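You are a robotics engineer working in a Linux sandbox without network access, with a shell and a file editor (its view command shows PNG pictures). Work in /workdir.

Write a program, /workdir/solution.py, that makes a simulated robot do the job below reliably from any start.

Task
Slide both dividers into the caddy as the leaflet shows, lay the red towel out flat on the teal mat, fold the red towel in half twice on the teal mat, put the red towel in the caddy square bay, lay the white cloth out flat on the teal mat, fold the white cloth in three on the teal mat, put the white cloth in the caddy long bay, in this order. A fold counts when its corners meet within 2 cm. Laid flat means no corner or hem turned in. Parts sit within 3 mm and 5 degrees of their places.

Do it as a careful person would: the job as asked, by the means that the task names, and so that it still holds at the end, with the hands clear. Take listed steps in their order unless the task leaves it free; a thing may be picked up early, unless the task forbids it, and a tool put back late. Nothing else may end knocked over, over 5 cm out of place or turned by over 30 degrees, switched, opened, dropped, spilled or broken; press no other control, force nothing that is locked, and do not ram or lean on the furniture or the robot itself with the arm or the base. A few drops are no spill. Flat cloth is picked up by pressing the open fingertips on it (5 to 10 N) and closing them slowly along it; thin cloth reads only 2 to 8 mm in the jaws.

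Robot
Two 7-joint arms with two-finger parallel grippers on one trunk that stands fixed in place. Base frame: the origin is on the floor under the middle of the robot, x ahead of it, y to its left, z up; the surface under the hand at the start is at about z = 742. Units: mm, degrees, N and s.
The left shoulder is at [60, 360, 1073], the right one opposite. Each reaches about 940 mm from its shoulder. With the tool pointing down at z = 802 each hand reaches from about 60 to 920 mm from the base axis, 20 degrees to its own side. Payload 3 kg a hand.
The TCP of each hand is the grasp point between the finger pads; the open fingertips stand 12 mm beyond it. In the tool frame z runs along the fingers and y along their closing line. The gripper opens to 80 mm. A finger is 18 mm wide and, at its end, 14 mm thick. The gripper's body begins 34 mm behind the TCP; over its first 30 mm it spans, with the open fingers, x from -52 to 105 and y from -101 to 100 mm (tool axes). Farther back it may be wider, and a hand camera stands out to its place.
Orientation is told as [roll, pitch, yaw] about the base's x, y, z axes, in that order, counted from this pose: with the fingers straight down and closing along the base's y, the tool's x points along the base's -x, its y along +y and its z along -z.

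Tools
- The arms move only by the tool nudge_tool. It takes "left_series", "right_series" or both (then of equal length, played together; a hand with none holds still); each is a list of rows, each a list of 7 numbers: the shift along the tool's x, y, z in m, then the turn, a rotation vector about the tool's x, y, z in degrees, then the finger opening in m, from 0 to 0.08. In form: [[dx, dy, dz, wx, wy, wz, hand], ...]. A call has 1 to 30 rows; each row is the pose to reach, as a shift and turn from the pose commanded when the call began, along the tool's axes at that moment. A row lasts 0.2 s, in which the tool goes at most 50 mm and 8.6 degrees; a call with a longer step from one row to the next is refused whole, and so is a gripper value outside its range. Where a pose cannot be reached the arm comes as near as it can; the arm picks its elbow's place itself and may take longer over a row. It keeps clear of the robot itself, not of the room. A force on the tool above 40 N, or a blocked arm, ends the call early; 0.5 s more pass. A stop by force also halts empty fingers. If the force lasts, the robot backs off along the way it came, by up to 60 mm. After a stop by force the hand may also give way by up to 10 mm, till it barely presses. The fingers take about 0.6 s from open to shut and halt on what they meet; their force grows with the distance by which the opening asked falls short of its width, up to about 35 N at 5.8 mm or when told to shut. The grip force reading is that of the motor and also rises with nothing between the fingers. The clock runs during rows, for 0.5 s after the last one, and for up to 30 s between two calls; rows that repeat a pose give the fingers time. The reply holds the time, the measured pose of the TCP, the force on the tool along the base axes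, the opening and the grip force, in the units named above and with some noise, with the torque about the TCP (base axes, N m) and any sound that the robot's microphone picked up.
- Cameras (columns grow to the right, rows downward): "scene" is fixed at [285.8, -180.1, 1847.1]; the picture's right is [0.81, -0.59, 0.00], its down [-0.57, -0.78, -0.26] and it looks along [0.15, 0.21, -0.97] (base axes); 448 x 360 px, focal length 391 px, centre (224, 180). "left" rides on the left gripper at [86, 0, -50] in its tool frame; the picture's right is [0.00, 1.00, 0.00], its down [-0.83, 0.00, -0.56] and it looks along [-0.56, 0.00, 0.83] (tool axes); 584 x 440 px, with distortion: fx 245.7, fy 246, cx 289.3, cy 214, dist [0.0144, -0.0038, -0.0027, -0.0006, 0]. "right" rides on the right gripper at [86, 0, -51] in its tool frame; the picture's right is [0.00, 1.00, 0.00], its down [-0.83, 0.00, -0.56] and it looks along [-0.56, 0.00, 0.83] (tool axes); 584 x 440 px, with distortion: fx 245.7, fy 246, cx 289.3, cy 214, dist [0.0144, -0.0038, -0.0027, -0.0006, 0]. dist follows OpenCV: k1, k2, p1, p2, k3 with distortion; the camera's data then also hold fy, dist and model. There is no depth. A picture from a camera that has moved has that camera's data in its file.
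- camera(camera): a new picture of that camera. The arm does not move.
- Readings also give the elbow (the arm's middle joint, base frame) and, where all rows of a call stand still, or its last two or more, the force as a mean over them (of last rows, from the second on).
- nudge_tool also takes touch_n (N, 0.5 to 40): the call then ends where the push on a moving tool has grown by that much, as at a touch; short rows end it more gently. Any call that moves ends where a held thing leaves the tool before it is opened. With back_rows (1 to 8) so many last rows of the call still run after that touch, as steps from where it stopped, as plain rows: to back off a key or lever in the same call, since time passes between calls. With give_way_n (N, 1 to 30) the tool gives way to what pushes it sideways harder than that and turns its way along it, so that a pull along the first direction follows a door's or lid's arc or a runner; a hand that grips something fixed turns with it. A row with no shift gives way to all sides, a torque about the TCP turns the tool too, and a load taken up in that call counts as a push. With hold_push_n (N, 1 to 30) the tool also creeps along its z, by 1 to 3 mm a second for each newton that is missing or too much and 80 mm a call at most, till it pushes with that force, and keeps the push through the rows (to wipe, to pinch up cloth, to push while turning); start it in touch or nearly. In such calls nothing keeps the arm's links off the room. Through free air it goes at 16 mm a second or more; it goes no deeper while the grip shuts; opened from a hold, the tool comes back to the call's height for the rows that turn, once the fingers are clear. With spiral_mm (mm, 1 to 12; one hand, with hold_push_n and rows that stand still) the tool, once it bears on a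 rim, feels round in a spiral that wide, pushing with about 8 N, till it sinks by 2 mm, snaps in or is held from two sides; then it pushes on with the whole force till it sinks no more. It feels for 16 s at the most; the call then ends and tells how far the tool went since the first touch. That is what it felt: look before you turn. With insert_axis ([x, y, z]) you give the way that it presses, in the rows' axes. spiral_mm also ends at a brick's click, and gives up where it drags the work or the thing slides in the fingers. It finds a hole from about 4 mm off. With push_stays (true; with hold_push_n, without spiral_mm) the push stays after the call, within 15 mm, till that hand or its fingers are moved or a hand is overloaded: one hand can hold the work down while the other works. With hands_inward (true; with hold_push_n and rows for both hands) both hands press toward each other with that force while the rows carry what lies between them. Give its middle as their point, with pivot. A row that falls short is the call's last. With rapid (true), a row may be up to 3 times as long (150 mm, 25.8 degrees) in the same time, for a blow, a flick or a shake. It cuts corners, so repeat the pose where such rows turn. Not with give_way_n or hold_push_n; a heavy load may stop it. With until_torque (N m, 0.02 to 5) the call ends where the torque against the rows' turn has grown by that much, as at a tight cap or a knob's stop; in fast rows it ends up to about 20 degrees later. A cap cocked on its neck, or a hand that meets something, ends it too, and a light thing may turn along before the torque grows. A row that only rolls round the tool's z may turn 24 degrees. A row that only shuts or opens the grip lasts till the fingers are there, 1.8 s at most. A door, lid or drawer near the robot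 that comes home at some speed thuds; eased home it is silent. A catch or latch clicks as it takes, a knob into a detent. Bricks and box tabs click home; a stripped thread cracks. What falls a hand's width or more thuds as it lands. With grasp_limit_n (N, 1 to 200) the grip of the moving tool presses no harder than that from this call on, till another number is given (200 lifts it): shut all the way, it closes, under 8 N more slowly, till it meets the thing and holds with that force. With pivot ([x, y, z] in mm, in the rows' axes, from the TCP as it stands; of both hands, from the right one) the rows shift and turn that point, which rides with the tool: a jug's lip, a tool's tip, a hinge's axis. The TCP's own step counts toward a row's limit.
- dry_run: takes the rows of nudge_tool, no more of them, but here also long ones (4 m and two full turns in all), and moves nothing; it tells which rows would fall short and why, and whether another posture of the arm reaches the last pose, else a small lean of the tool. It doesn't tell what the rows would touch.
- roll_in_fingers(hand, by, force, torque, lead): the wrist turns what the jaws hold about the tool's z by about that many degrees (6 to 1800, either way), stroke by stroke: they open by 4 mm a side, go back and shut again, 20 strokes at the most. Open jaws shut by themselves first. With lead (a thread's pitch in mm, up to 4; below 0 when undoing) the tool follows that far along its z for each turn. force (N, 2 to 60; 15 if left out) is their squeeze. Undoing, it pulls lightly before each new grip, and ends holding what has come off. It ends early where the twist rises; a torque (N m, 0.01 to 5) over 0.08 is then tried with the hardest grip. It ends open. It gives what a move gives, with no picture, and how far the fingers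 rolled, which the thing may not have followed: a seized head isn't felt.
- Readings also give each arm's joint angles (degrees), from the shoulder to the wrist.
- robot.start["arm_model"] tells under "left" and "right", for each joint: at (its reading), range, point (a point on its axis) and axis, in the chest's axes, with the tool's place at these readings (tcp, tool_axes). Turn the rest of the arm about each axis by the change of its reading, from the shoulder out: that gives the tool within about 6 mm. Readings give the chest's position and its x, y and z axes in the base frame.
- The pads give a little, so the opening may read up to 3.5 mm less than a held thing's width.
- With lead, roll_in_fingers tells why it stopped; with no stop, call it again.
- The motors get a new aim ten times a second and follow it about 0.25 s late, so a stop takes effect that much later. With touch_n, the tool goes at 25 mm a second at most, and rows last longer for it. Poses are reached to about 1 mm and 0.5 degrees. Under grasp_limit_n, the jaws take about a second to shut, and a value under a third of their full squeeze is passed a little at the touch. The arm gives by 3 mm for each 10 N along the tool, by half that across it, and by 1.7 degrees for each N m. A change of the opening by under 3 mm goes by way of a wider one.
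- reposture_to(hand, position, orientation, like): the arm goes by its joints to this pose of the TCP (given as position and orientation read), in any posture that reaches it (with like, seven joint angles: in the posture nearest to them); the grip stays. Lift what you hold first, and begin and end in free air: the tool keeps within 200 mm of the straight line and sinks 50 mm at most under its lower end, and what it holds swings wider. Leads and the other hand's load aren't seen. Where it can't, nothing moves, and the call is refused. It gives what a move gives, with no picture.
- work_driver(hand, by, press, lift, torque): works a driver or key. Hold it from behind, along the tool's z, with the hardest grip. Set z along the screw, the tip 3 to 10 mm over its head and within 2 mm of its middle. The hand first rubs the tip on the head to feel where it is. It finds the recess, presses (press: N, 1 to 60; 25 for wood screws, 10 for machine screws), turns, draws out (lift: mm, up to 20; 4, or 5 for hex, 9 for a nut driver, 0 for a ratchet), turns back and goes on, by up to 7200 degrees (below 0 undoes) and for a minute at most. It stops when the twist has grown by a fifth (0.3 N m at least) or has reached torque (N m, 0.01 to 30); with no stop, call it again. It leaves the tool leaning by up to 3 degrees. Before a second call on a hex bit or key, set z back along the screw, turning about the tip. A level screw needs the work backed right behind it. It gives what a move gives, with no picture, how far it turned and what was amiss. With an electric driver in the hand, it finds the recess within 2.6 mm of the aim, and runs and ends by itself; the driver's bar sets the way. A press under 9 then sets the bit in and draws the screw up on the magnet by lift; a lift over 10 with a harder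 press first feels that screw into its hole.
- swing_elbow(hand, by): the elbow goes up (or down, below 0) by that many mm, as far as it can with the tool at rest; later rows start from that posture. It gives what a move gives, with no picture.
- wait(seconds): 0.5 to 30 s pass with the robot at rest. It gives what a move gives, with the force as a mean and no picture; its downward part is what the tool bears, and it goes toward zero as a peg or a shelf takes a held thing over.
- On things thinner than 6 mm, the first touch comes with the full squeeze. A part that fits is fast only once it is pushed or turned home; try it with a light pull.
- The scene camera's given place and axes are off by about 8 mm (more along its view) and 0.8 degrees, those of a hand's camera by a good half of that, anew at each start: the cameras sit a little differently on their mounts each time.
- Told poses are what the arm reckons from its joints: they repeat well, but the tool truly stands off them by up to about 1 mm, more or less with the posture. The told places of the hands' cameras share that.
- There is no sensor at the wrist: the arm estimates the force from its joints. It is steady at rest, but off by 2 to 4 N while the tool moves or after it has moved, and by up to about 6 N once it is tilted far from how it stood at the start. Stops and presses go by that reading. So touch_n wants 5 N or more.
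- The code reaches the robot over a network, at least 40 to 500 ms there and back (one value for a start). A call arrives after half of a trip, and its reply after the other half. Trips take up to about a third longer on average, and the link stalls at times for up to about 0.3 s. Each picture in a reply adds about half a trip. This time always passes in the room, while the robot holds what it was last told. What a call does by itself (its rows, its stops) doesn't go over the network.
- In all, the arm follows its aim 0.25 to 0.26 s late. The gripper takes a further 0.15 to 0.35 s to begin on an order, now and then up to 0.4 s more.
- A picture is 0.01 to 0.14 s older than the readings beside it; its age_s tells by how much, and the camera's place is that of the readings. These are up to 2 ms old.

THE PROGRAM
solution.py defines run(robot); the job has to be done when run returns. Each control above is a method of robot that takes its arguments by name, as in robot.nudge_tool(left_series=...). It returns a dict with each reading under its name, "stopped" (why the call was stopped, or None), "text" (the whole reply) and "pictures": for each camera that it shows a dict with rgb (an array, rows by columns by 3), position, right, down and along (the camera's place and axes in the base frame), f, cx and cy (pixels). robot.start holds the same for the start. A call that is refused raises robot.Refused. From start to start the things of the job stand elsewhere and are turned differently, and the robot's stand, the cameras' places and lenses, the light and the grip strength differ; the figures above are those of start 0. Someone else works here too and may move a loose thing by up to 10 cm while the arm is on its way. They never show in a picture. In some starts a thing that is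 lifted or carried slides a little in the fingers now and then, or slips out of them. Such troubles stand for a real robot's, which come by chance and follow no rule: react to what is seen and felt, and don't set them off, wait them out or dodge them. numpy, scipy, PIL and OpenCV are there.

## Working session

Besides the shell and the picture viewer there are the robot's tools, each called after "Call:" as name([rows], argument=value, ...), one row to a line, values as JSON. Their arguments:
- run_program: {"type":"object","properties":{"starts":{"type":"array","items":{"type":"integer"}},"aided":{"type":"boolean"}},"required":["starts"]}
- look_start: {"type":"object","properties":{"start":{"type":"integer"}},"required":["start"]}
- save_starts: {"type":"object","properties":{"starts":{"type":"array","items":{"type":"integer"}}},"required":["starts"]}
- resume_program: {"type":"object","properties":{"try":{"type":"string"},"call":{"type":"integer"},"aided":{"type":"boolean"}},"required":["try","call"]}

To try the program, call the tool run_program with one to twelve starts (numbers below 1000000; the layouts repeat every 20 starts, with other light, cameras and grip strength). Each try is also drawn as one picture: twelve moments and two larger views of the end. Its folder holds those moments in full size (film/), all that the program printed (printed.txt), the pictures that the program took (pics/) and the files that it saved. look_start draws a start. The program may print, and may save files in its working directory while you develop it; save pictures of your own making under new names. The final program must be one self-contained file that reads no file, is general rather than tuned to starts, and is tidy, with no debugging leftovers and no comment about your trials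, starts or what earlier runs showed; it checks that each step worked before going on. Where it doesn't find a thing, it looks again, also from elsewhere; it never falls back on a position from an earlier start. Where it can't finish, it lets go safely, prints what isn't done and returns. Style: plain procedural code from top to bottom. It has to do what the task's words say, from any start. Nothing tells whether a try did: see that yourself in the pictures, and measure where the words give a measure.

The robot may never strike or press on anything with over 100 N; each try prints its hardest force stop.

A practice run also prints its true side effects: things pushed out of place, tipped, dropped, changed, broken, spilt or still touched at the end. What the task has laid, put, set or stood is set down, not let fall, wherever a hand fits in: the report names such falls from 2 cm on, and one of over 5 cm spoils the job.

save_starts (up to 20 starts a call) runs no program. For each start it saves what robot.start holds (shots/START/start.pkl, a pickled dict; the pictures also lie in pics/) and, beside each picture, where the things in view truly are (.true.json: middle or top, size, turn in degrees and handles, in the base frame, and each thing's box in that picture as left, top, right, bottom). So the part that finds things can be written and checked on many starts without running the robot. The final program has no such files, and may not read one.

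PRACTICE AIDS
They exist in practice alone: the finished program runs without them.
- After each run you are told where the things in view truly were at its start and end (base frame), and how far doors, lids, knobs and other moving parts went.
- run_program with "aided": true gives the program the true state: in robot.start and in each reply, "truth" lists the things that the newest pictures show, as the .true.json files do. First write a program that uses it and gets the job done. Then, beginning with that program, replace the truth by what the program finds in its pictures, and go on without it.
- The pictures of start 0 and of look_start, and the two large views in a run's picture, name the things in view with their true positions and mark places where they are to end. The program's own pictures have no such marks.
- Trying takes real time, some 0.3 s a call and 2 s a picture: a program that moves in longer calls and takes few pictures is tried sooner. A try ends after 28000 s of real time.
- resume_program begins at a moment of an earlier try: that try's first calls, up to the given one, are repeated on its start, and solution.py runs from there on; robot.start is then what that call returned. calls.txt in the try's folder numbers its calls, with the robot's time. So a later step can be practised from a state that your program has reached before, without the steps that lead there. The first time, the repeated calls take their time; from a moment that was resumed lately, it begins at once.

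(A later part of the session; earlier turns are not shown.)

Call:
run_program(starts=[0,2,3,5,6,9,10,11,4,12,14,16], aided=true)

```text
start 0: the program ran to its end; ended at 225 s after 94 calls; force stops 0; side effects: none; picture: runs/032_start0/film.png
truly, at the start (base frame, mm): long divider middle [510.0, 476.0, 769.0], turned -90.0 degrees; short divider middle [510.0, 417.0, 769.0], turned -90.0 degrees; red towel middle [449.0, 309.0, 756.0], its own corners [[382.0, 377.0, 753.0], [386.0, 242.0, 742.0], [508.0, 230.0, 749.0], [533.0, 359.0, 741.0]], 31% lying open; teal mat top [525.0, 40.0, 742.0], turned -90.0 degrees; caddy square bay top [457.0, -232.0, 744.0], turned -90.0 degrees; white cloth middle [624.0, 300.0, 755.0], its own corners [[575.0, 381.0, 741.0], [577.0, 242.0, 741.0], [705.0, 211.0, 741.0], [681.0, 391.0, 741.0]], 36% lying open; caddy long bay top [510.0, -382.0, 744.0], turned -90.0 degrees; caddy middle [510.0, -295.0, 760.0], turned -90.0 degrees; leaflet middle [883.0, -29.0, 873.0], turned -98.0 degrees
truly, at the end (base frame, mm): long divider middle [510.0, 476.0, 769.0], turned -90.0 degrees; short divider middle [510.0, 417.0, 769.0], turned -90.0 degrees; red towel middle [507.0, 57.0, 745.0], its own corners [[377.0, 189.0, 743.0], [395.0, -70.0, 743.0], [614.0, -72.0, 750.0], [627.0, 183.0, 744.0]], 94% lying open; teal mat top [525.0, 40.0, 742.0], turned -90.0 degrees; caddy square bay top [457.0, -232.0, 744.0], turned -90.0 degrees; white cloth middle [624.0, 300.0, 755.0], its own corners [[575.0, 381.0, 741.0], [577.0, 242.0, 741.0], [705.0, 211.0, 741.0], [681.0, 391.0, 741.0]], 36% lying open; caddy long bay top [510.0, -382.0, 744.0], turned -90.0 degrees; caddy middle [510.0, -295.0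, 760.0], turned -90.0 degrees; leaflet middle [883.0, -29.0, 873.0], turned -98.0 degrees
FAILED the fingers did not catch the cloth

start 2: the program ran to its end; ended at 215 s after 100 calls; force stops 4, the hardest at 40 N; side effects: none; picture: runs/032_start2/film.png
truly, at the start (base frame, mm): long divider middle [510.0, 476.0, 769.0], turned -90.0 degrees; short divider middle [510.0, 417.0, 769.0], turned -90.0 degrees; red towel middle [449.0, 310.0, 756.0], its own corners [[382.0, 377.0, 753.0], [386.0, 243.0, 742.0], [508.0, 230.0, 749.0], [533.0, 359.0, 741.0]], 31% lying open; teal mat top [525.0, 40.0, 742.0], turned -90.0 degrees; caddy square bay top [458.0, -232.0, 744.0], turned -90.0 degrees; white cloth middle [624.0, 300.0, 755.0], its own corners [[575.0, 381.0, 741.0], [577.0, 242.0, 741.0], [705.0, 212.0, 741.0], [681.0, 391.0, 741.0]], 36% lying open; caddy long bay top [510.0, -382.0, 744.0], turned -90.0 degrees; caddy middle [510.0, -295.0, 760.0], turned -90.0 degrees
truly, at the end (base frame, mm): long divider middle [510.0, 476.0, 769.0], turned -90.0 degrees; short divider middle [510.0, 417.0, 769.0], turned -90.0 degrees; red towel middle [511.0, 54.0, 745.0], its own corners [[384.0, 184.0, 756.0], [397.0, -73.0, 743.0], [617.0, -77.0, 745.0], [634.0, 179.0, 743.0]], 95% lying open; teal mat top [525.0, 40.0, 742.0], turned -90.0 degrees; caddy square bay top [458.0, -232.0, 744.0], turned -90.0 degrees; white cloth middle [624.0, 300.0, 755.0], its own corners [[575.0, 381.0, 741.0], [577.0, 242.0, 741.0], [705.0, 212.0, 741.0], [681.0, 391.0, 741.0]], 36% lying open; caddy long bay top [510.0, -382.0, 744.0], turned -90.0 degrees; caddy middle [510.0, -295.0, 760.0], turned -90.0 degrees; leaflet middle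 [861.0, 28.0, 873.0], turned -104.0 degrees
FAILED the fingers did not catch the cloth

start 3: the program ran to its end; ended at 330 s after 161 calls; force stops 6, the hardest at 41 N; side effects: none; picture: runs/032_start3/film.png
truly, at the start (base frame, mm): long divider middle [510.0, 476.0, 769.0], turned -90.0 degrees; short divider middle [510.0, 417.0, 769.0], turned -90.0 degrees; red towel middle [449.0, 309.0, 756.0], its own corners [[382.0, 377.0, 753.0], [386.0, 242.0, 742.0], [508.0, 230.0, 749.0], [533.0, 359.0, 741.0]], 31% lying open; teal mat top [525.0, 40.0, 742.0], turned -90.0 degrees; caddy square bay top [457.0, -232.0, 744.0], turned -90.0 degrees; white cloth middle [624.0, 300.0, 755.0], its own corners [[575.0, 381.0, 741.0], [577.0, 242.0, 741.0], [705.0, 211.0, 741.0], [681.0, 391.0, 741.0]], 36% lying open; caddy long bay top [510.0, -382.0, 744.0], turned -90.0 degrees; caddy middle [510.0, -295.0, 760.0], turned -90.0 degrees; leaflet middle [865.0, 2.0, 873.0], turned -102.0 degrees; stock carton middle [915.0, 500.0, 795.0], turned -94.0 degrees
truly, at the end (base frame, mm): long divider middle [510.0, 476.0, 769.0], turned -90.0 degrees; short divider middle [510.0, 417.0, 769.0], turned -90.0 degrees; red towel middle [516.0, 35.0, 754.0], its own corners [[452.0, 72.0, 743.0], [451.0, 24.0, 751.0], [457.0, -23.0, 750.0], [440.0, 18.0, 743.0]], 25% lying open; teal mat top [525.0, 40.0, 742.0], turned -90.0 degrees; caddy square bay top [457.0, -232.0, 744.0], turned -90.0 degrees; white cloth middle [624.0, 300.0, 755.0], its own corners [[575.0, 381.0, 741.0], [577.0, 242.0, 741.0], [705.0, 211.0, 741.0], [681.0, 391.0, 741.0]], 36% lying open; caddy long bay top [510.0, -382.0, 744.0], turned -90.0 degrees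; caddy middle [510.0, -295.0, 760.0], turned -90.0 degrees; leaflet middle [865.0, 2.0, 873.0], turned -102.0 degrees

start 5: the program ran to its end; ended at 285 s after 121 calls; force stops 2, the hardest at 40 N; side effects: none; picture: runs/032_start5/film.png
truly, at the start (base frame, mm): long divider middle [510.0, 476.0, 769.0], turned -90.0 degrees; short divider middle [510.0, 417.0, 769.0], turned -90.0 degrees; red towel middle [449.0, 310.0, 756.0], its own corners [[382.0, 377.0, 753.0], [386.0, 243.0, 742.0], [508.0, 230.0, 749.0], [533.0, 359.0, 741.0]], 31% lying open; teal mat top [525.0, 40.0, 742.0], turned -90.0 degrees; caddy square bay top [458.0, -232.0, 744.0], turned -90.0 degrees; white cloth middle [624.0, 300.0, 755.0], its own corners [[575.0, 381.0, 741.0], [577.0, 242.0, 741.0], [705.0, 212.0, 741.0], [681.0, 391.0, 741.0]], 36% lying open; caddy long bay top [510.0, -382.0, 744.0], turned -90.0 degrees; caddy middle [510.0, -295.0, 760.0], turned -90.0 degrees; leaflet middle [880.0, 42.0, 873.0], turned -87.0 degrees
truly, at the end (base frame, mm): long divider middle [510.0, 476.0, 769.0], turned -90.0 degrees; short divider middle [510.0, 417.0, 769.0], turned -90.0 degrees; red towel middle [522.0, 27.0, 757.0], its own corners [[487.0, 77.0, 754.0], [478.0, 86.0, 743.0], [429.0, -12.0, 754.0], [502.0, -47.0, 749.0]], 28% lying open; teal mat top [525.0, 40.0, 742.0], turned -90.0 degrees; caddy square bay top [458.0, -232.0, 744.0], turned -90.0 degrees; white cloth middle [624.0, 300.0, 755.0], its own corners [[575.0, 381.0, 741.0], [577.0, 242.0, 741.0], [705.0, 212.0, 741.0], [681.0, 391.0, 741.0]], 36% lying open; caddy long bay top [510.0, -382.0, 744.0], turned -90.0 degrees; caddy middle [510.0, -295.0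, 760.0], turned -90.0 degrees; leaflet middle [880.0, 42.0, 873.0], turned -87.0 degrees

start 6: the program ran to its end; ended at 254 s after 120 calls; force stops 5, the hardest at 40 N; side effects: none; picture: runs/032_start6/film.png
truly, at the start (base frame, mm): long divider middle [510.0, 476.0, 769.0], turned -90.0 degrees; short divider middle [510.0, 417.0, 769.0], turned -90.0 degrees; red towel middle [449.0, 309.0, 756.0], its own corners [[382.0, 377.0, 753.0], [386.0, 242.0, 742.0], [508.0, 230.0, 749.0], [533.0, 359.0, 741.0]], 31% lying open; teal mat top [525.0, 40.0, 742.0], turned -90.0 degrees; caddy square bay top [457.0, -232.0, 744.0], turned -90.0 degrees; white cloth middle [624.0, 300.0, 755.0], its own corners [[575.0, 381.0, 741.0], [577.0, 242.0, 741.0], [705.0, 211.0, 741.0], [681.0, 391.0, 741.0]], 36% lying open; caddy long bay top [510.0, -382.0, 744.0], turned -90.0 degrees; leaflet middle [825.0, 55.0, 873.0], turned -90.0 degrees; caddy middle [510.0, -295.0, 760.0], turned -90.0 degrees
truly, at the end (base frame, mm): long divider middle [510.0, 476.0, 769.0], turned -90.0 degrees; short divider middle [510.0, 417.0, 769.0], turned -90.0 degrees; red towel middle [512.0, 54.0, 746.0], its own corners [[554.0, 185.0, 756.0], [390.0, 9.0, 758.0], [389.0, 17.0, 747.0], [545.0, 176.0, 743.0]], 50% lying open; teal mat top [525.0, 40.0, 742.0], turned -90.0 degrees; caddy square bay top [457.0, -232.0, 744.0], turned -90.0 degrees; white cloth middle [624.0, 300.0, 755.0], its own corners [[575.0, 381.0, 741.0], [577.0, 242.0, 741.0], [705.0, 211.0, 741.0], [681.0, 391.0, 741.0]], 36% lying open; caddy long bay top [510.0, -382.0, 744.0], turned -90.0 degrees; leaflet middle [825.0, 55.0, 873.0], turned -90.0 degrees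; caddy middle [510.0, -295.0, 760.0], turned -90.0 degrees
FAILED the fingers did not catch the cloth

start 9: the program ran to its end; ended at 343 s after 156 calls; force stops 3, the hardest at 40 N; side effects: none; picture: runs/032_start9/film.png
truly, at the start (base frame, mm): long divider middle [510.0, 476.0, 769.0], turned -90.0 degrees; short divider middle [510.0, 417.0, 769.0], turned -90.0 degrees; red towel middle [449.0, 309.0, 756.0], its own corners [[382.0, 377.0, 753.0], [386.0, 242.0, 742.0], [508.0, 230.0, 749.0], [533.0, 359.0, 741.0]], 31% lying open; teal mat top [525.0, 40.0, 742.0], turned -90.0 degrees; caddy square bay top [457.0, -232.0, 744.0], turned -90.0 degrees; white cloth middle [624.0, 300.0, 755.0], its own corners [[575.0, 381.0, 741.0], [577.0, 242.0, 741.0], [705.0, 211.0, 741.0], [681.0, 391.0, 741.0]], 36% lying open; caddy long bay top [510.0, -382.0, 744.0], turned -90.0 degrees; leaflet middle [867.0, -61.0, 873.0], turned -94.0 degrees; caddy middle [510.0, -295.0, 760.0], turned -90.0 degrees
truly, at the end (base frame, mm): long divider middle [510.0, 476.0, 769.0], turned -90.0 degrees; short divider middle [510.0, 417.0, 769.0], turned -90.0 degrees; red towel middle [432.0, -241.0, 762.0], its own corners [[556.0, -164.0, 745.0], [363.0, -157.0, 776.0], [401.0, -256.0, 749.0], [366.0, -260.0, 763.0]], 37% lying open; teal mat top [525.0, 40.0, 742.0], turned -90.0 degrees; caddy square bay top [457.0, -232.0, 744.0], turned -90.0 degrees; white cloth middle [624.0, 300.0, 755.0], its own corners [[575.0, 381.0, 741.0], [577.0, 242.0, 741.0], [705.0, 211.0, 741.0], [681.0, 391.0, 741.0]], 36% lying open; caddy long bay top [510.0, -382.0, 744.0], turned -90.0 degrees; caddy middle [510.0, -295.0, 760.0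], turned -90.0 degrees; leaflet middle [867.0, -61.0, 873.0], turned -94.0 degrees

start 10: the program ran to its end; ended at 294 s after 129 calls; force stops 6, the hardest at 40 N; side effects: none; picture: runs/032_start10/film.png
truly, at the start (base frame, mm): long divider middle [510.0, 476.0, 769.0], turned -90.0 degrees; short divider middle [510.0, 417.0, 769.0], turned -90.0 degrees; red towel middle [449.0, 309.0, 756.0], its own corners [[382.0, 377.0, 753.0], [386.0, 242.0, 742.0], [508.0, 230.0, 749.0], [533.0, 359.0, 741.0]], 31% lying open; teal mat top [525.0, 40.0, 742.0], turned -90.0 degrees; caddy square bay top [457.0, -232.0, 744.0], turned -90.0 degrees; white cloth middle [624.0, 300.0, 755.0], its own corners [[575.0, 381.0, 741.0], [577.0, 242.0, 741.0], [705.0, 211.0, 741.0], [681.0, 391.0, 741.0]], 36% lying open; caddy long bay top [510.0, -382.0, 744.0], turned -90.0 degrees; caddy middle [510.0, -295.0, 760.0], turned -90.0 degrees; stock carton middle [915.0, 500.0, 795.0], turned -94.0 degrees
truly, at the end (base frame, mm): long divider middle [510.0, 476.0, 769.0], turned -90.0 degrees; short divider middle [510.0, 417.0, 769.0], turned -90.0 degrees; red towel middle [511.0, 54.0, 746.0], its own corners [[545.0, 182.0, 754.0], [395.0, 26.0, 751.0], [386.0, 16.0, 743.0], [548.0, 179.0, 750.0]], 49% lying open; teal mat top [525.0, 40.0, 742.0], turned -90.0 degrees; white cloth middle [624.0, 300.0, 755.0], its own corners [[575.0, 381.0, 741.0], [577.0, 242.0, 741.0], [705.0, 211.0, 741.0], [681.0, 391.0, 741.0]], 36% lying open; leaflet middle [810.0, -96.0, 873.0], turned -100.0 degrees; caddy middle [510.0, -295.0, 760.0], turned -90.0 degrees
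FAILED the fingers did not catch the cloth

start 11: the program ran to its end; ended at 374 s after 160 calls; force stops 10, the hardest at 40 N; side effects: none; picture: runs/032_start11/film.png
truly, at the start (base frame, mm): long divider middle [510.0, 476.0, 769.0], turned -90.0 degrees; short divider middle [510.0, 417.0, 769.0], turned -90.0 degrees; red towel middle [449.0, 310.0, 756.0], its own corners [[382.0, 377.0, 753.0], [386.0, 243.0, 742.0], [508.0, 230.0, 749.0], [533.0, 359.0, 741.0]], 31% lying open; teal mat top [525.0, 40.0, 742.0], turned -90.0 degrees; caddy square bay top [458.0, -232.0, 744.0], turned -90.0 degrees; white cloth middle [624.0, 300.0, 755.0], its own corners [[575.0, 381.0, 741.0], [577.0, 242.0, 741.0], [705.0, 212.0, 741.0], [681.0, 391.0, 741.0]], 36% lying open; caddy long bay top [510.0, -382.0, 744.0], turned -90.0 degrees; caddy middle [510.0, -295.0, 760.0], turned -90.0 degrees
truly, at the end (base frame, mm): long divider middle [510.0, 476.0, 769.0], turned -90.0 degrees; short divider middle [510.0, 417.0, 769.0], turned -90.0 degrees; red towel middle [533.0, 56.0, 745.0], its own corners [[409.0, 184.0, 749.0], [422.0, -72.0, 743.0], [636.0, -74.0, 751.0], [646.0, 179.0, 743.0]], 91% lying open; teal mat top [525.0, 40.0, 742.0], turned -90.0 degrees; caddy square bay top [458.0, -232.0, 744.0], turned -90.0 degrees; white cloth middle [624.0, 300.0, 755.0], its own corners [[575.0, 381.0, 741.0], [577.0, 242.0, 741.0], [705.0, 212.0, 741.0], [681.0, 391.0, 741.0]], 36% lying open; caddy long bay top [510.0, -382.0, 744.0], turned -90.0 degrees; caddy middle [510.0, -295.0, 760.0], turned -90.0 degrees; leaflet middle [816.0, -131.0, 873.0], turned -101.0 degrees
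FAILED the fingers did not catch the cloth

start 4: the program ran to its end; ended at 359 s after 161 calls; force stops 0; side effects: none; picture: runs/032_start4/film.png
truly, at the start (base frame, mm): long divider middle [510.0, 476.0, 769.0], turned -90.0 degrees; short divider middle [510.0, 417.0, 769.0], turned -90.0 degrees; red towel middle [449.0, 310.0, 756.0], its own corners [[382.0, 377.0, 753.0], [386.0, 243.0, 742.0], [508.0, 230.0, 749.0], [533.0, 359.0, 741.0]], 31% lying open; teal mat top [525.0, 40.0, 742.0], turned -90.0 degrees; caddy square bay top [458.0, -232.0, 744.0], turned -90.0 degrees; white cloth middle [624.0, 300.0, 755.0], its own corners [[575.0, 381.0, 741.0], [577.0, 242.0, 741.0], [705.0, 212.0, 741.0], [681.0, 391.0, 741.0]], 36% lying open; caddy long bay top [510.0, -382.0, 744.0], turned -90.0 degrees; caddy middle [510.0, -295.0, 760.0], turned -90.0 degrees
truly, at the end (base frame, mm): long divider middle [510.0, -315.0, 769.0], turned -90.0 degrees; short divider middle [555.0, -232.0, 769.0], turned 180.0 degrees; red towel middle [446.0, -235.0, 769.0], its own corners [[417.0, -148.0, 766.0], [448.0, -220.0, 745.0], [452.0, -292.0, 745.0], [481.0, -198.0, 745.0]], 23% lying open; teal mat top [525.0, 40.0, 742.0], turned -90.0 degrees; caddy square bay top [458.0, -232.0, 744.0], turned -90.0 degrees; white cloth middle [557.0, 63.0, 749.0], its own corners [[481.0, 203.0, 741.0], [435.0, -45.0, 743.0], [637.0, -68.0, 751.0], [635.0, 172.0, 754.0]], 75% lying open; caddy long bay top [510.0, -382.0, 744.0], turned -90.0 degrees; caddy middle [510.0, -295.0, 760.0], turned -90.0 degrees; leaflet middle [881.0, -134.0, 873.0], turned -95.0 degrees
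white cloth: stopped in row 1 (left hand): the arm was blocked; the commanded pose is now the measured one
FAILED the white cloth does not lie flat

start 12: the program ran to its end; ended at 312 s after 154 calls; force stops 1, the hardest at 40 N; side effects: none; picture: runs/032_start12/film.png
truly, at the start (base frame, mm): long divider middle [510.0, 476.0, 769.0], turned -90.0 degrees; short divider middle [510.0, 417.0, 769.0], turned -90.0 degrees; red towel middle [449.0, 309.0, 756.0], its own corners [[382.0, 377.0, 753.0], [386.0, 242.0, 742.0], [508.0, 230.0, 749.0], [533.0, 359.0, 741.0]], 31% lying open; teal mat top [525.0, 40.0, 742.0], turned -90.0 degrees; caddy square bay top [457.0, -232.0, 744.0], turned -90.0 degrees; white cloth middle [624.0, 300.0, 755.0], its own corners [[575.0, 381.0, 741.0], [577.0, 242.0, 741.0], [705.0, 211.0, 741.0], [681.0, 391.0, 741.0]], 36% lying open; caddy long bay top [510.0, -382.0, 744.0], turned -90.0 degrees; caddy middle [510.0, -295.0, 760.0], turned -90.0 degrees; leaflet middle [869.0, -6.0, 873.0], turned -98.0 degrees
truly, at the end (base frame, mm): long divider middle [511.0, -316.0, 769.0], turned -90.0 degrees; short divider middle [556.0, -232.0, 769.0], turned -180.0 degrees; red towel middle [436.0, -238.0, 771.0], its own corners [[416.0, -162.0, 757.0], [441.0, -220.0, 745.0], [453.0, -296.0, 745.0], [469.0, -197.0, 745.0]], 22% lying open; teal mat top [525.0, 40.0, 742.0], turned -90.0 degrees; caddy square bay top [457.0, -232.0, 744.0], turned -90.0 degrees; white cloth middle [542.0, 51.0, 745.0], its own corners [[411.0, 175.0, 743.0], [435.0, -68.0, 743.0], [654.0, -76.0, 743.0], [656.0, 181.0, 743.0]], 93% lying open; caddy long bay top [510.0, -382.0, 744.0], turned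 -90.0 degrees; caddy middle [510.0, -295.0, 760.0], turned -90.0 degrees; leaflet middle [869.0, -6.0, 873.0], turned -98.0 degrees
FAILED the fingers did not catch the cloth

start 14: the program ran to its end; ended at 305 s after 157 calls; force stops 0; side effects: none; picture: runs/032_start14/film.png
truly, at the start (base frame, mm): long divider middle [510.0, 476.0, 769.0], turned -90.0 degrees; short divider middle [510.0, 417.0, 769.0], turned -90.0 degrees; red towel middle [449.0, 310.0, 756.0], its own corners [[382.0, 377.0, 753.0], [386.0, 243.0, 742.0], [508.0, 230.0, 749.0], [533.0, 359.0, 741.0]], 31% lying open; teal mat top [525.0, 40.0, 742.0], turned -90.0 degrees; caddy square bay top [458.0, -232.0, 744.0], turned -90.0 degrees; white cloth middle [624.0, 300.0, 755.0], its own corners [[575.0, 381.0, 741.0], [577.0, 242.0, 741.0], [705.0, 212.0, 741.0], [681.0, 391.0, 741.0]], 36% lying open; caddy long bay top [510.0, -382.0, 744.0], turned -90.0 degrees; caddy middle [510.0, -295.0, 760.0], turned -90.0 degrees; leaflet middle [870.0, -83.0, 873.0], turned -95.0 degrees
truly, at the end (base frame, mm): long divider middle [509.0, -311.0, 769.0], turned -91.0 degrees; short divider middle [556.0, -227.0, 769.0], turned 179.0 degrees; red towel middle [446.0, -247.0, 768.0], its own corners [[434.0, -153.0, 753.0], [427.0, -221.0, 745.0], [418.0, -303.0, 745.0], [472.0, -202.0, 745.0]], 24% lying open; teal mat top [525.0, 40.0, 742.0], turned -90.0 degrees; caddy square bay top [458.0, -226.0, 744.0], turned -91.0 degrees; white cloth middle [487.0, -365.0, 764.0], its own corners [[374.0, -391.0, 758.0], [523.0, -273.0, 755.0], [625.0, -359.0, 746.0], [384.0, -357.0, 752.0]], 40% lying open; caddy long bay top [508.0, -377.0, 744.0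], turned -91.0 degrees; caddy middle [509.0, -290.0, 760.0], turned -91.0 degrees; leaflet middle [870.0, -83.0, 873.0], turned -95.0 degrees

start 16: the program ran to its end; ended at 459 s after 218 calls; force stops 12, the hardest at 40 N; side effects: none; picture: runs/032_start16/film.png
truly, at the start (base frame, mm): long divider middle [510.0, 476.0, 769.0], turned -90.0 degrees; short divider middle [510.0, 417.0, 769.0], turned -90.0 degrees; red towel middle [449.0, 310.0, 756.0], its own corners [[382.0, 377.0, 753.0], [386.0, 243.0, 742.0], [508.0, 230.0, 749.0], [533.0, 359.0, 741.0]], 31% lying open; teal mat top [525.0, 40.0, 742.0], turned -90.0 degrees; caddy square bay top [458.0, -232.0, 744.0], turned -90.0 degrees; white cloth middle [624.0, 300.0, 755.0], its own corners [[575.0, 381.0, 741.0], [577.0, 242.0, 741.0], [705.0, 212.0, 741.0], [681.0, 391.0, 741.0]], 36% lying open; caddy long bay top [510.0, -382.0, 744.0], turned -90.0 degrees; caddy middle [510.0, -295.0, 760.0], turned -90.0 degrees
truly, at the end (base frame, mm): long divider middle [509.0, -309.0, 769.0], turned -91.0 degrees; short divider middle [556.0, -226.0, 769.0], turned 179.0 degrees; red towel middle [435.0, -239.0, 767.0], its own corners [[432.0, -150.0, 754.0], [437.0, -213.0, 745.0], [456.0, -271.0, 745.0], [461.0, -195.0, 745.0]], 26% lying open; teal mat top [525.0, 40.0, 742.0], turned -90.0 degrees; caddy square bay top [458.0, -224.0, 744.0], turned -91.0 degrees; white cloth middle [522.0, -375.0, 755.0], its own corners [[400.0, -395.0, 745.0], [623.0, -378.0, 745.0], [639.0, -358.0, 760.0], [401.0, -347.0, 746.0]], 30% lying open; caddy long bay top [508.0, -375.0, 744.0], turned -91.0 degrees; caddy middle [509.0, -288.0, 760.0], turned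 -91.0 degrees
```

```bash
cd /workdir; python3 dev/brief.py 32 | cut -c1-330; python3 /tmp/f2.py 32
```

```text
0 
  red{mode:one,leans:(0,0),rims:(5,0),tip:0,steady:0} [156x154g24a28 31%] LAY (2.8 3.6) W122 [273x185g31a60 64%] LAY (2.0 2.8) [263x254g12a89 97%] SMOOTH [265x263g11a95 100%] (0.0 2.6) FAILED the fingers did not catch the cloth
2 STOP:row 9 (left hand): the force on the tool passed its limit at 40  
  red{mode:one,leans:(0,0),rims:(5,4),tip:-25,steady:1} [156x154g23a28 31%] LAY (2.9 3.2) W125 [264x184g43a59 63%] LAY (2.9 2.9) [262x246g10a90 94%] SMOOTH [266x262g12a96 100%] j j j j j (0.0 2.5) FAILED the fingers did not catch the cloth
3 STOP:row 9 (left hand): the force on the tool passed its limit at 40  
  red{mode:one,leans:(0,0),rims:(5,0),tip:25,steady:1} [157x154g24a28 31%] LAY j (2.5 3.2) W121 [261x190g47a59 62%] LAY j j j j j (2.5 2.5) [272x199g18a72 78%] FETCH (2.2) [232x191g90a44 47%] LAY (2.2) (3.1) [262x260g16a95 99%] j (2.5 2.3) 
   far-near [[-6,0],[0,4]] F1 269x132g12a48 miss [ 4 14] flat[4 6] (3.6) 
   F2 158x128g37a22 max 95/95 [[0,0,1],[-1,-48,9],[5,-95,8],[-12,-54,1]] top 780.0
4 (6.5) 
  white{zover:-8,steady:0,bite:(34,28,44,30)} [175x166g50a32 36%] FETCH (2.5) [192x173g68a34 38%] LAY (2.2) (0.0) (1.8) W206 STOP:row 1 (left hand): the arm was blocked; the commanded pose is no TROUBLE stopped in row 1 (left hand): the arm was blocked; the commanded pose is W122 W109 W109 W140 [268x97g20a31 34%] LAY (3.0 2.5) [
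5 
  red{mode:one,leans:(0,0),rims:(5,10),tip:0,steady:1} [157x154g23a28 31%] LAY (3.0 4.5) W119 [255x192g69a55 58%] LAY (2.8 3.0) [263x246g15a90 97%] SMOOTH [265x264g11a96 100%] j (2.5 2.5) 
   far-near [[-4,0],[-3,-2]] F1 268x134g13a49 miss [ 5 10] flat[4 5] (2.2) 
   F2 172x139g37a26 max 135/135 [[9,-9,12],[0,0,1],[-49,-98,12],[24,-133,7]] top 783.0
6 
  red{mode:two,leans:(0,-13),rims:(5,3),slide:10,steady:1} [159x154g24a29 31%] LAY j (2.4 3.6) W119 [276x177g34a60 63%] LAY (1.8 2.7) [260x260g9a93 98%] (1.8 2.4) 
   far-near [[-9,0],[0,0]] F1 266x134g11a47 miss [13 16] flat[1 9] 
   far-near [[-7,2],[-2,3]] F1 264x136g14a48 miss [13 16] flat[4 8] G124.0 j j j j j (2.4 0.0) FAILED the fingers did not catch the cloth
9 
  red{mode:two,leans:(0,-13),rims:(5,3),slide:14,steady:0} [156x154g23a28 31%] LAY (3.1 3.3) W118 [272x192g54a61 65%] LAY (2.5 2.8) [264x251g12a90 94%] SMOOTH [271x261g14a96 100%] STOP:row 5 (left hand): the held thing left the tool; the commanded p (0.9 2.8) 
   far-near [[102,176],[83,-104]] F1 203x202g92a37 miss [ 29 196] flat[ 29 196] 
   far-near [[115,159],[83,-101]] F1 207x196g86a39 miss [ 12 193] flat[ 12 193] G160.8 j j j (2.5 3.1) 
   F2 244x132g92a31 max 231/231 [[162,142,7],[0,0,1],[-3,-20,1],[32,-39,1]] top 779.0 (2.1) 
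   END  max 214/213 [[0,0,3],[-193,7,34],[-155,-92,7],[-190,-96,21]] top 804.0
10 
  red{mode:two,leans:(-8,-8),rims:(5,3),slide:14,steady:1} [157x153g24a28 31%] LAY (2.5 8.0) W120 [260x188g28a64 66%] LAY (2.5 2.7) [263x254g10a91 95%] SMOOTH [268x262g12a96 100%] j (2.3 2.5) 
   far-near [[-6,-4],[-1,1]] F1 271x132g14a48 miss [ 9 10] flat[2 8] 
   far-near [[-4,0],[-4,7]] F1 268x134g14a48 miss [ 5 13] flat[5 9] G106.7 j j j j j (2.7 0.0) FAILED the fingers did not catch the cloth
11 
  red{mode:two,leans:(3,-14),rims:(4,6),slide:12,steady:1} [156x153g24a28 31%] LAY (3.0 3.0) W122 [259x189g65a58 63%] LAY j j j j j (2.6 9.9) [273x197g21a71 76%] FETCH (0.0) (2.0) [234x190g93a42 46%] LAY j j j j j (2.6 2.6) [254x244g64a70 77%] LAY (2.6 2.6) W117 W118 W115 W117 [259x252g11a90 98%] (0.0 2.3) FAILED the fingers did
12 (5.4) 
  white{zover:-3,steady:0,bite:(34,28,48,30)} [177x167g50a32 36%] FETCH (2.2) [192x191g47a40 44%] LAY j (0.0 1.8) (2.1) W141 W148 W151 W151 [258x242g63a75 79%] LAY j (1.9 1.6) [259x258g16a90 95%] SMOOTH [261x259g12a95 99%] (0.0 1.8) FAILED the fingers did not catch the cloth
14 (6.4) 
  white{zover:-8,steady:1,bite:(34,28,44,30)} [176x166g50a32 36%] FETCH (1.8) [194x162g55a35 38%] LAY (2.2) (2.0) [259x253g13a90 96%] SMOOTH [268x258g14a95 100%] (2.0 1.6) 
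   F1 260x92g16a32 L[78,-7,4] R[84,1,2] top 765.0 (2.8 2.0) 
   END  L[34,-9,-6] R[-86,-102,-9] top 806.0 at[ 476 -345]
16 (6.7) 
  white{zover:-3,steady:1,bite:(34,28,48,30)} [176x166g50a32 36%] FETCH (1.9) [176x169g66a32 36%] LAY (1.9) (1.9) [247x239g22a73 78%] LAY j j j j j (2.2 0.0) j j j j (0.0) j (1.1) [259x250g40a84 89%] LAY (1.9 2.2) [254x254g38a85 90%] j (2.2 1.9) 
   F1 255x105g17a34 L[76,4,12] R[69,8,0] top 766.0 (3.0 3.0) 
   END  L[48,0,1] R[20,-15,15] top 792.0 at[ 515 -369]
```

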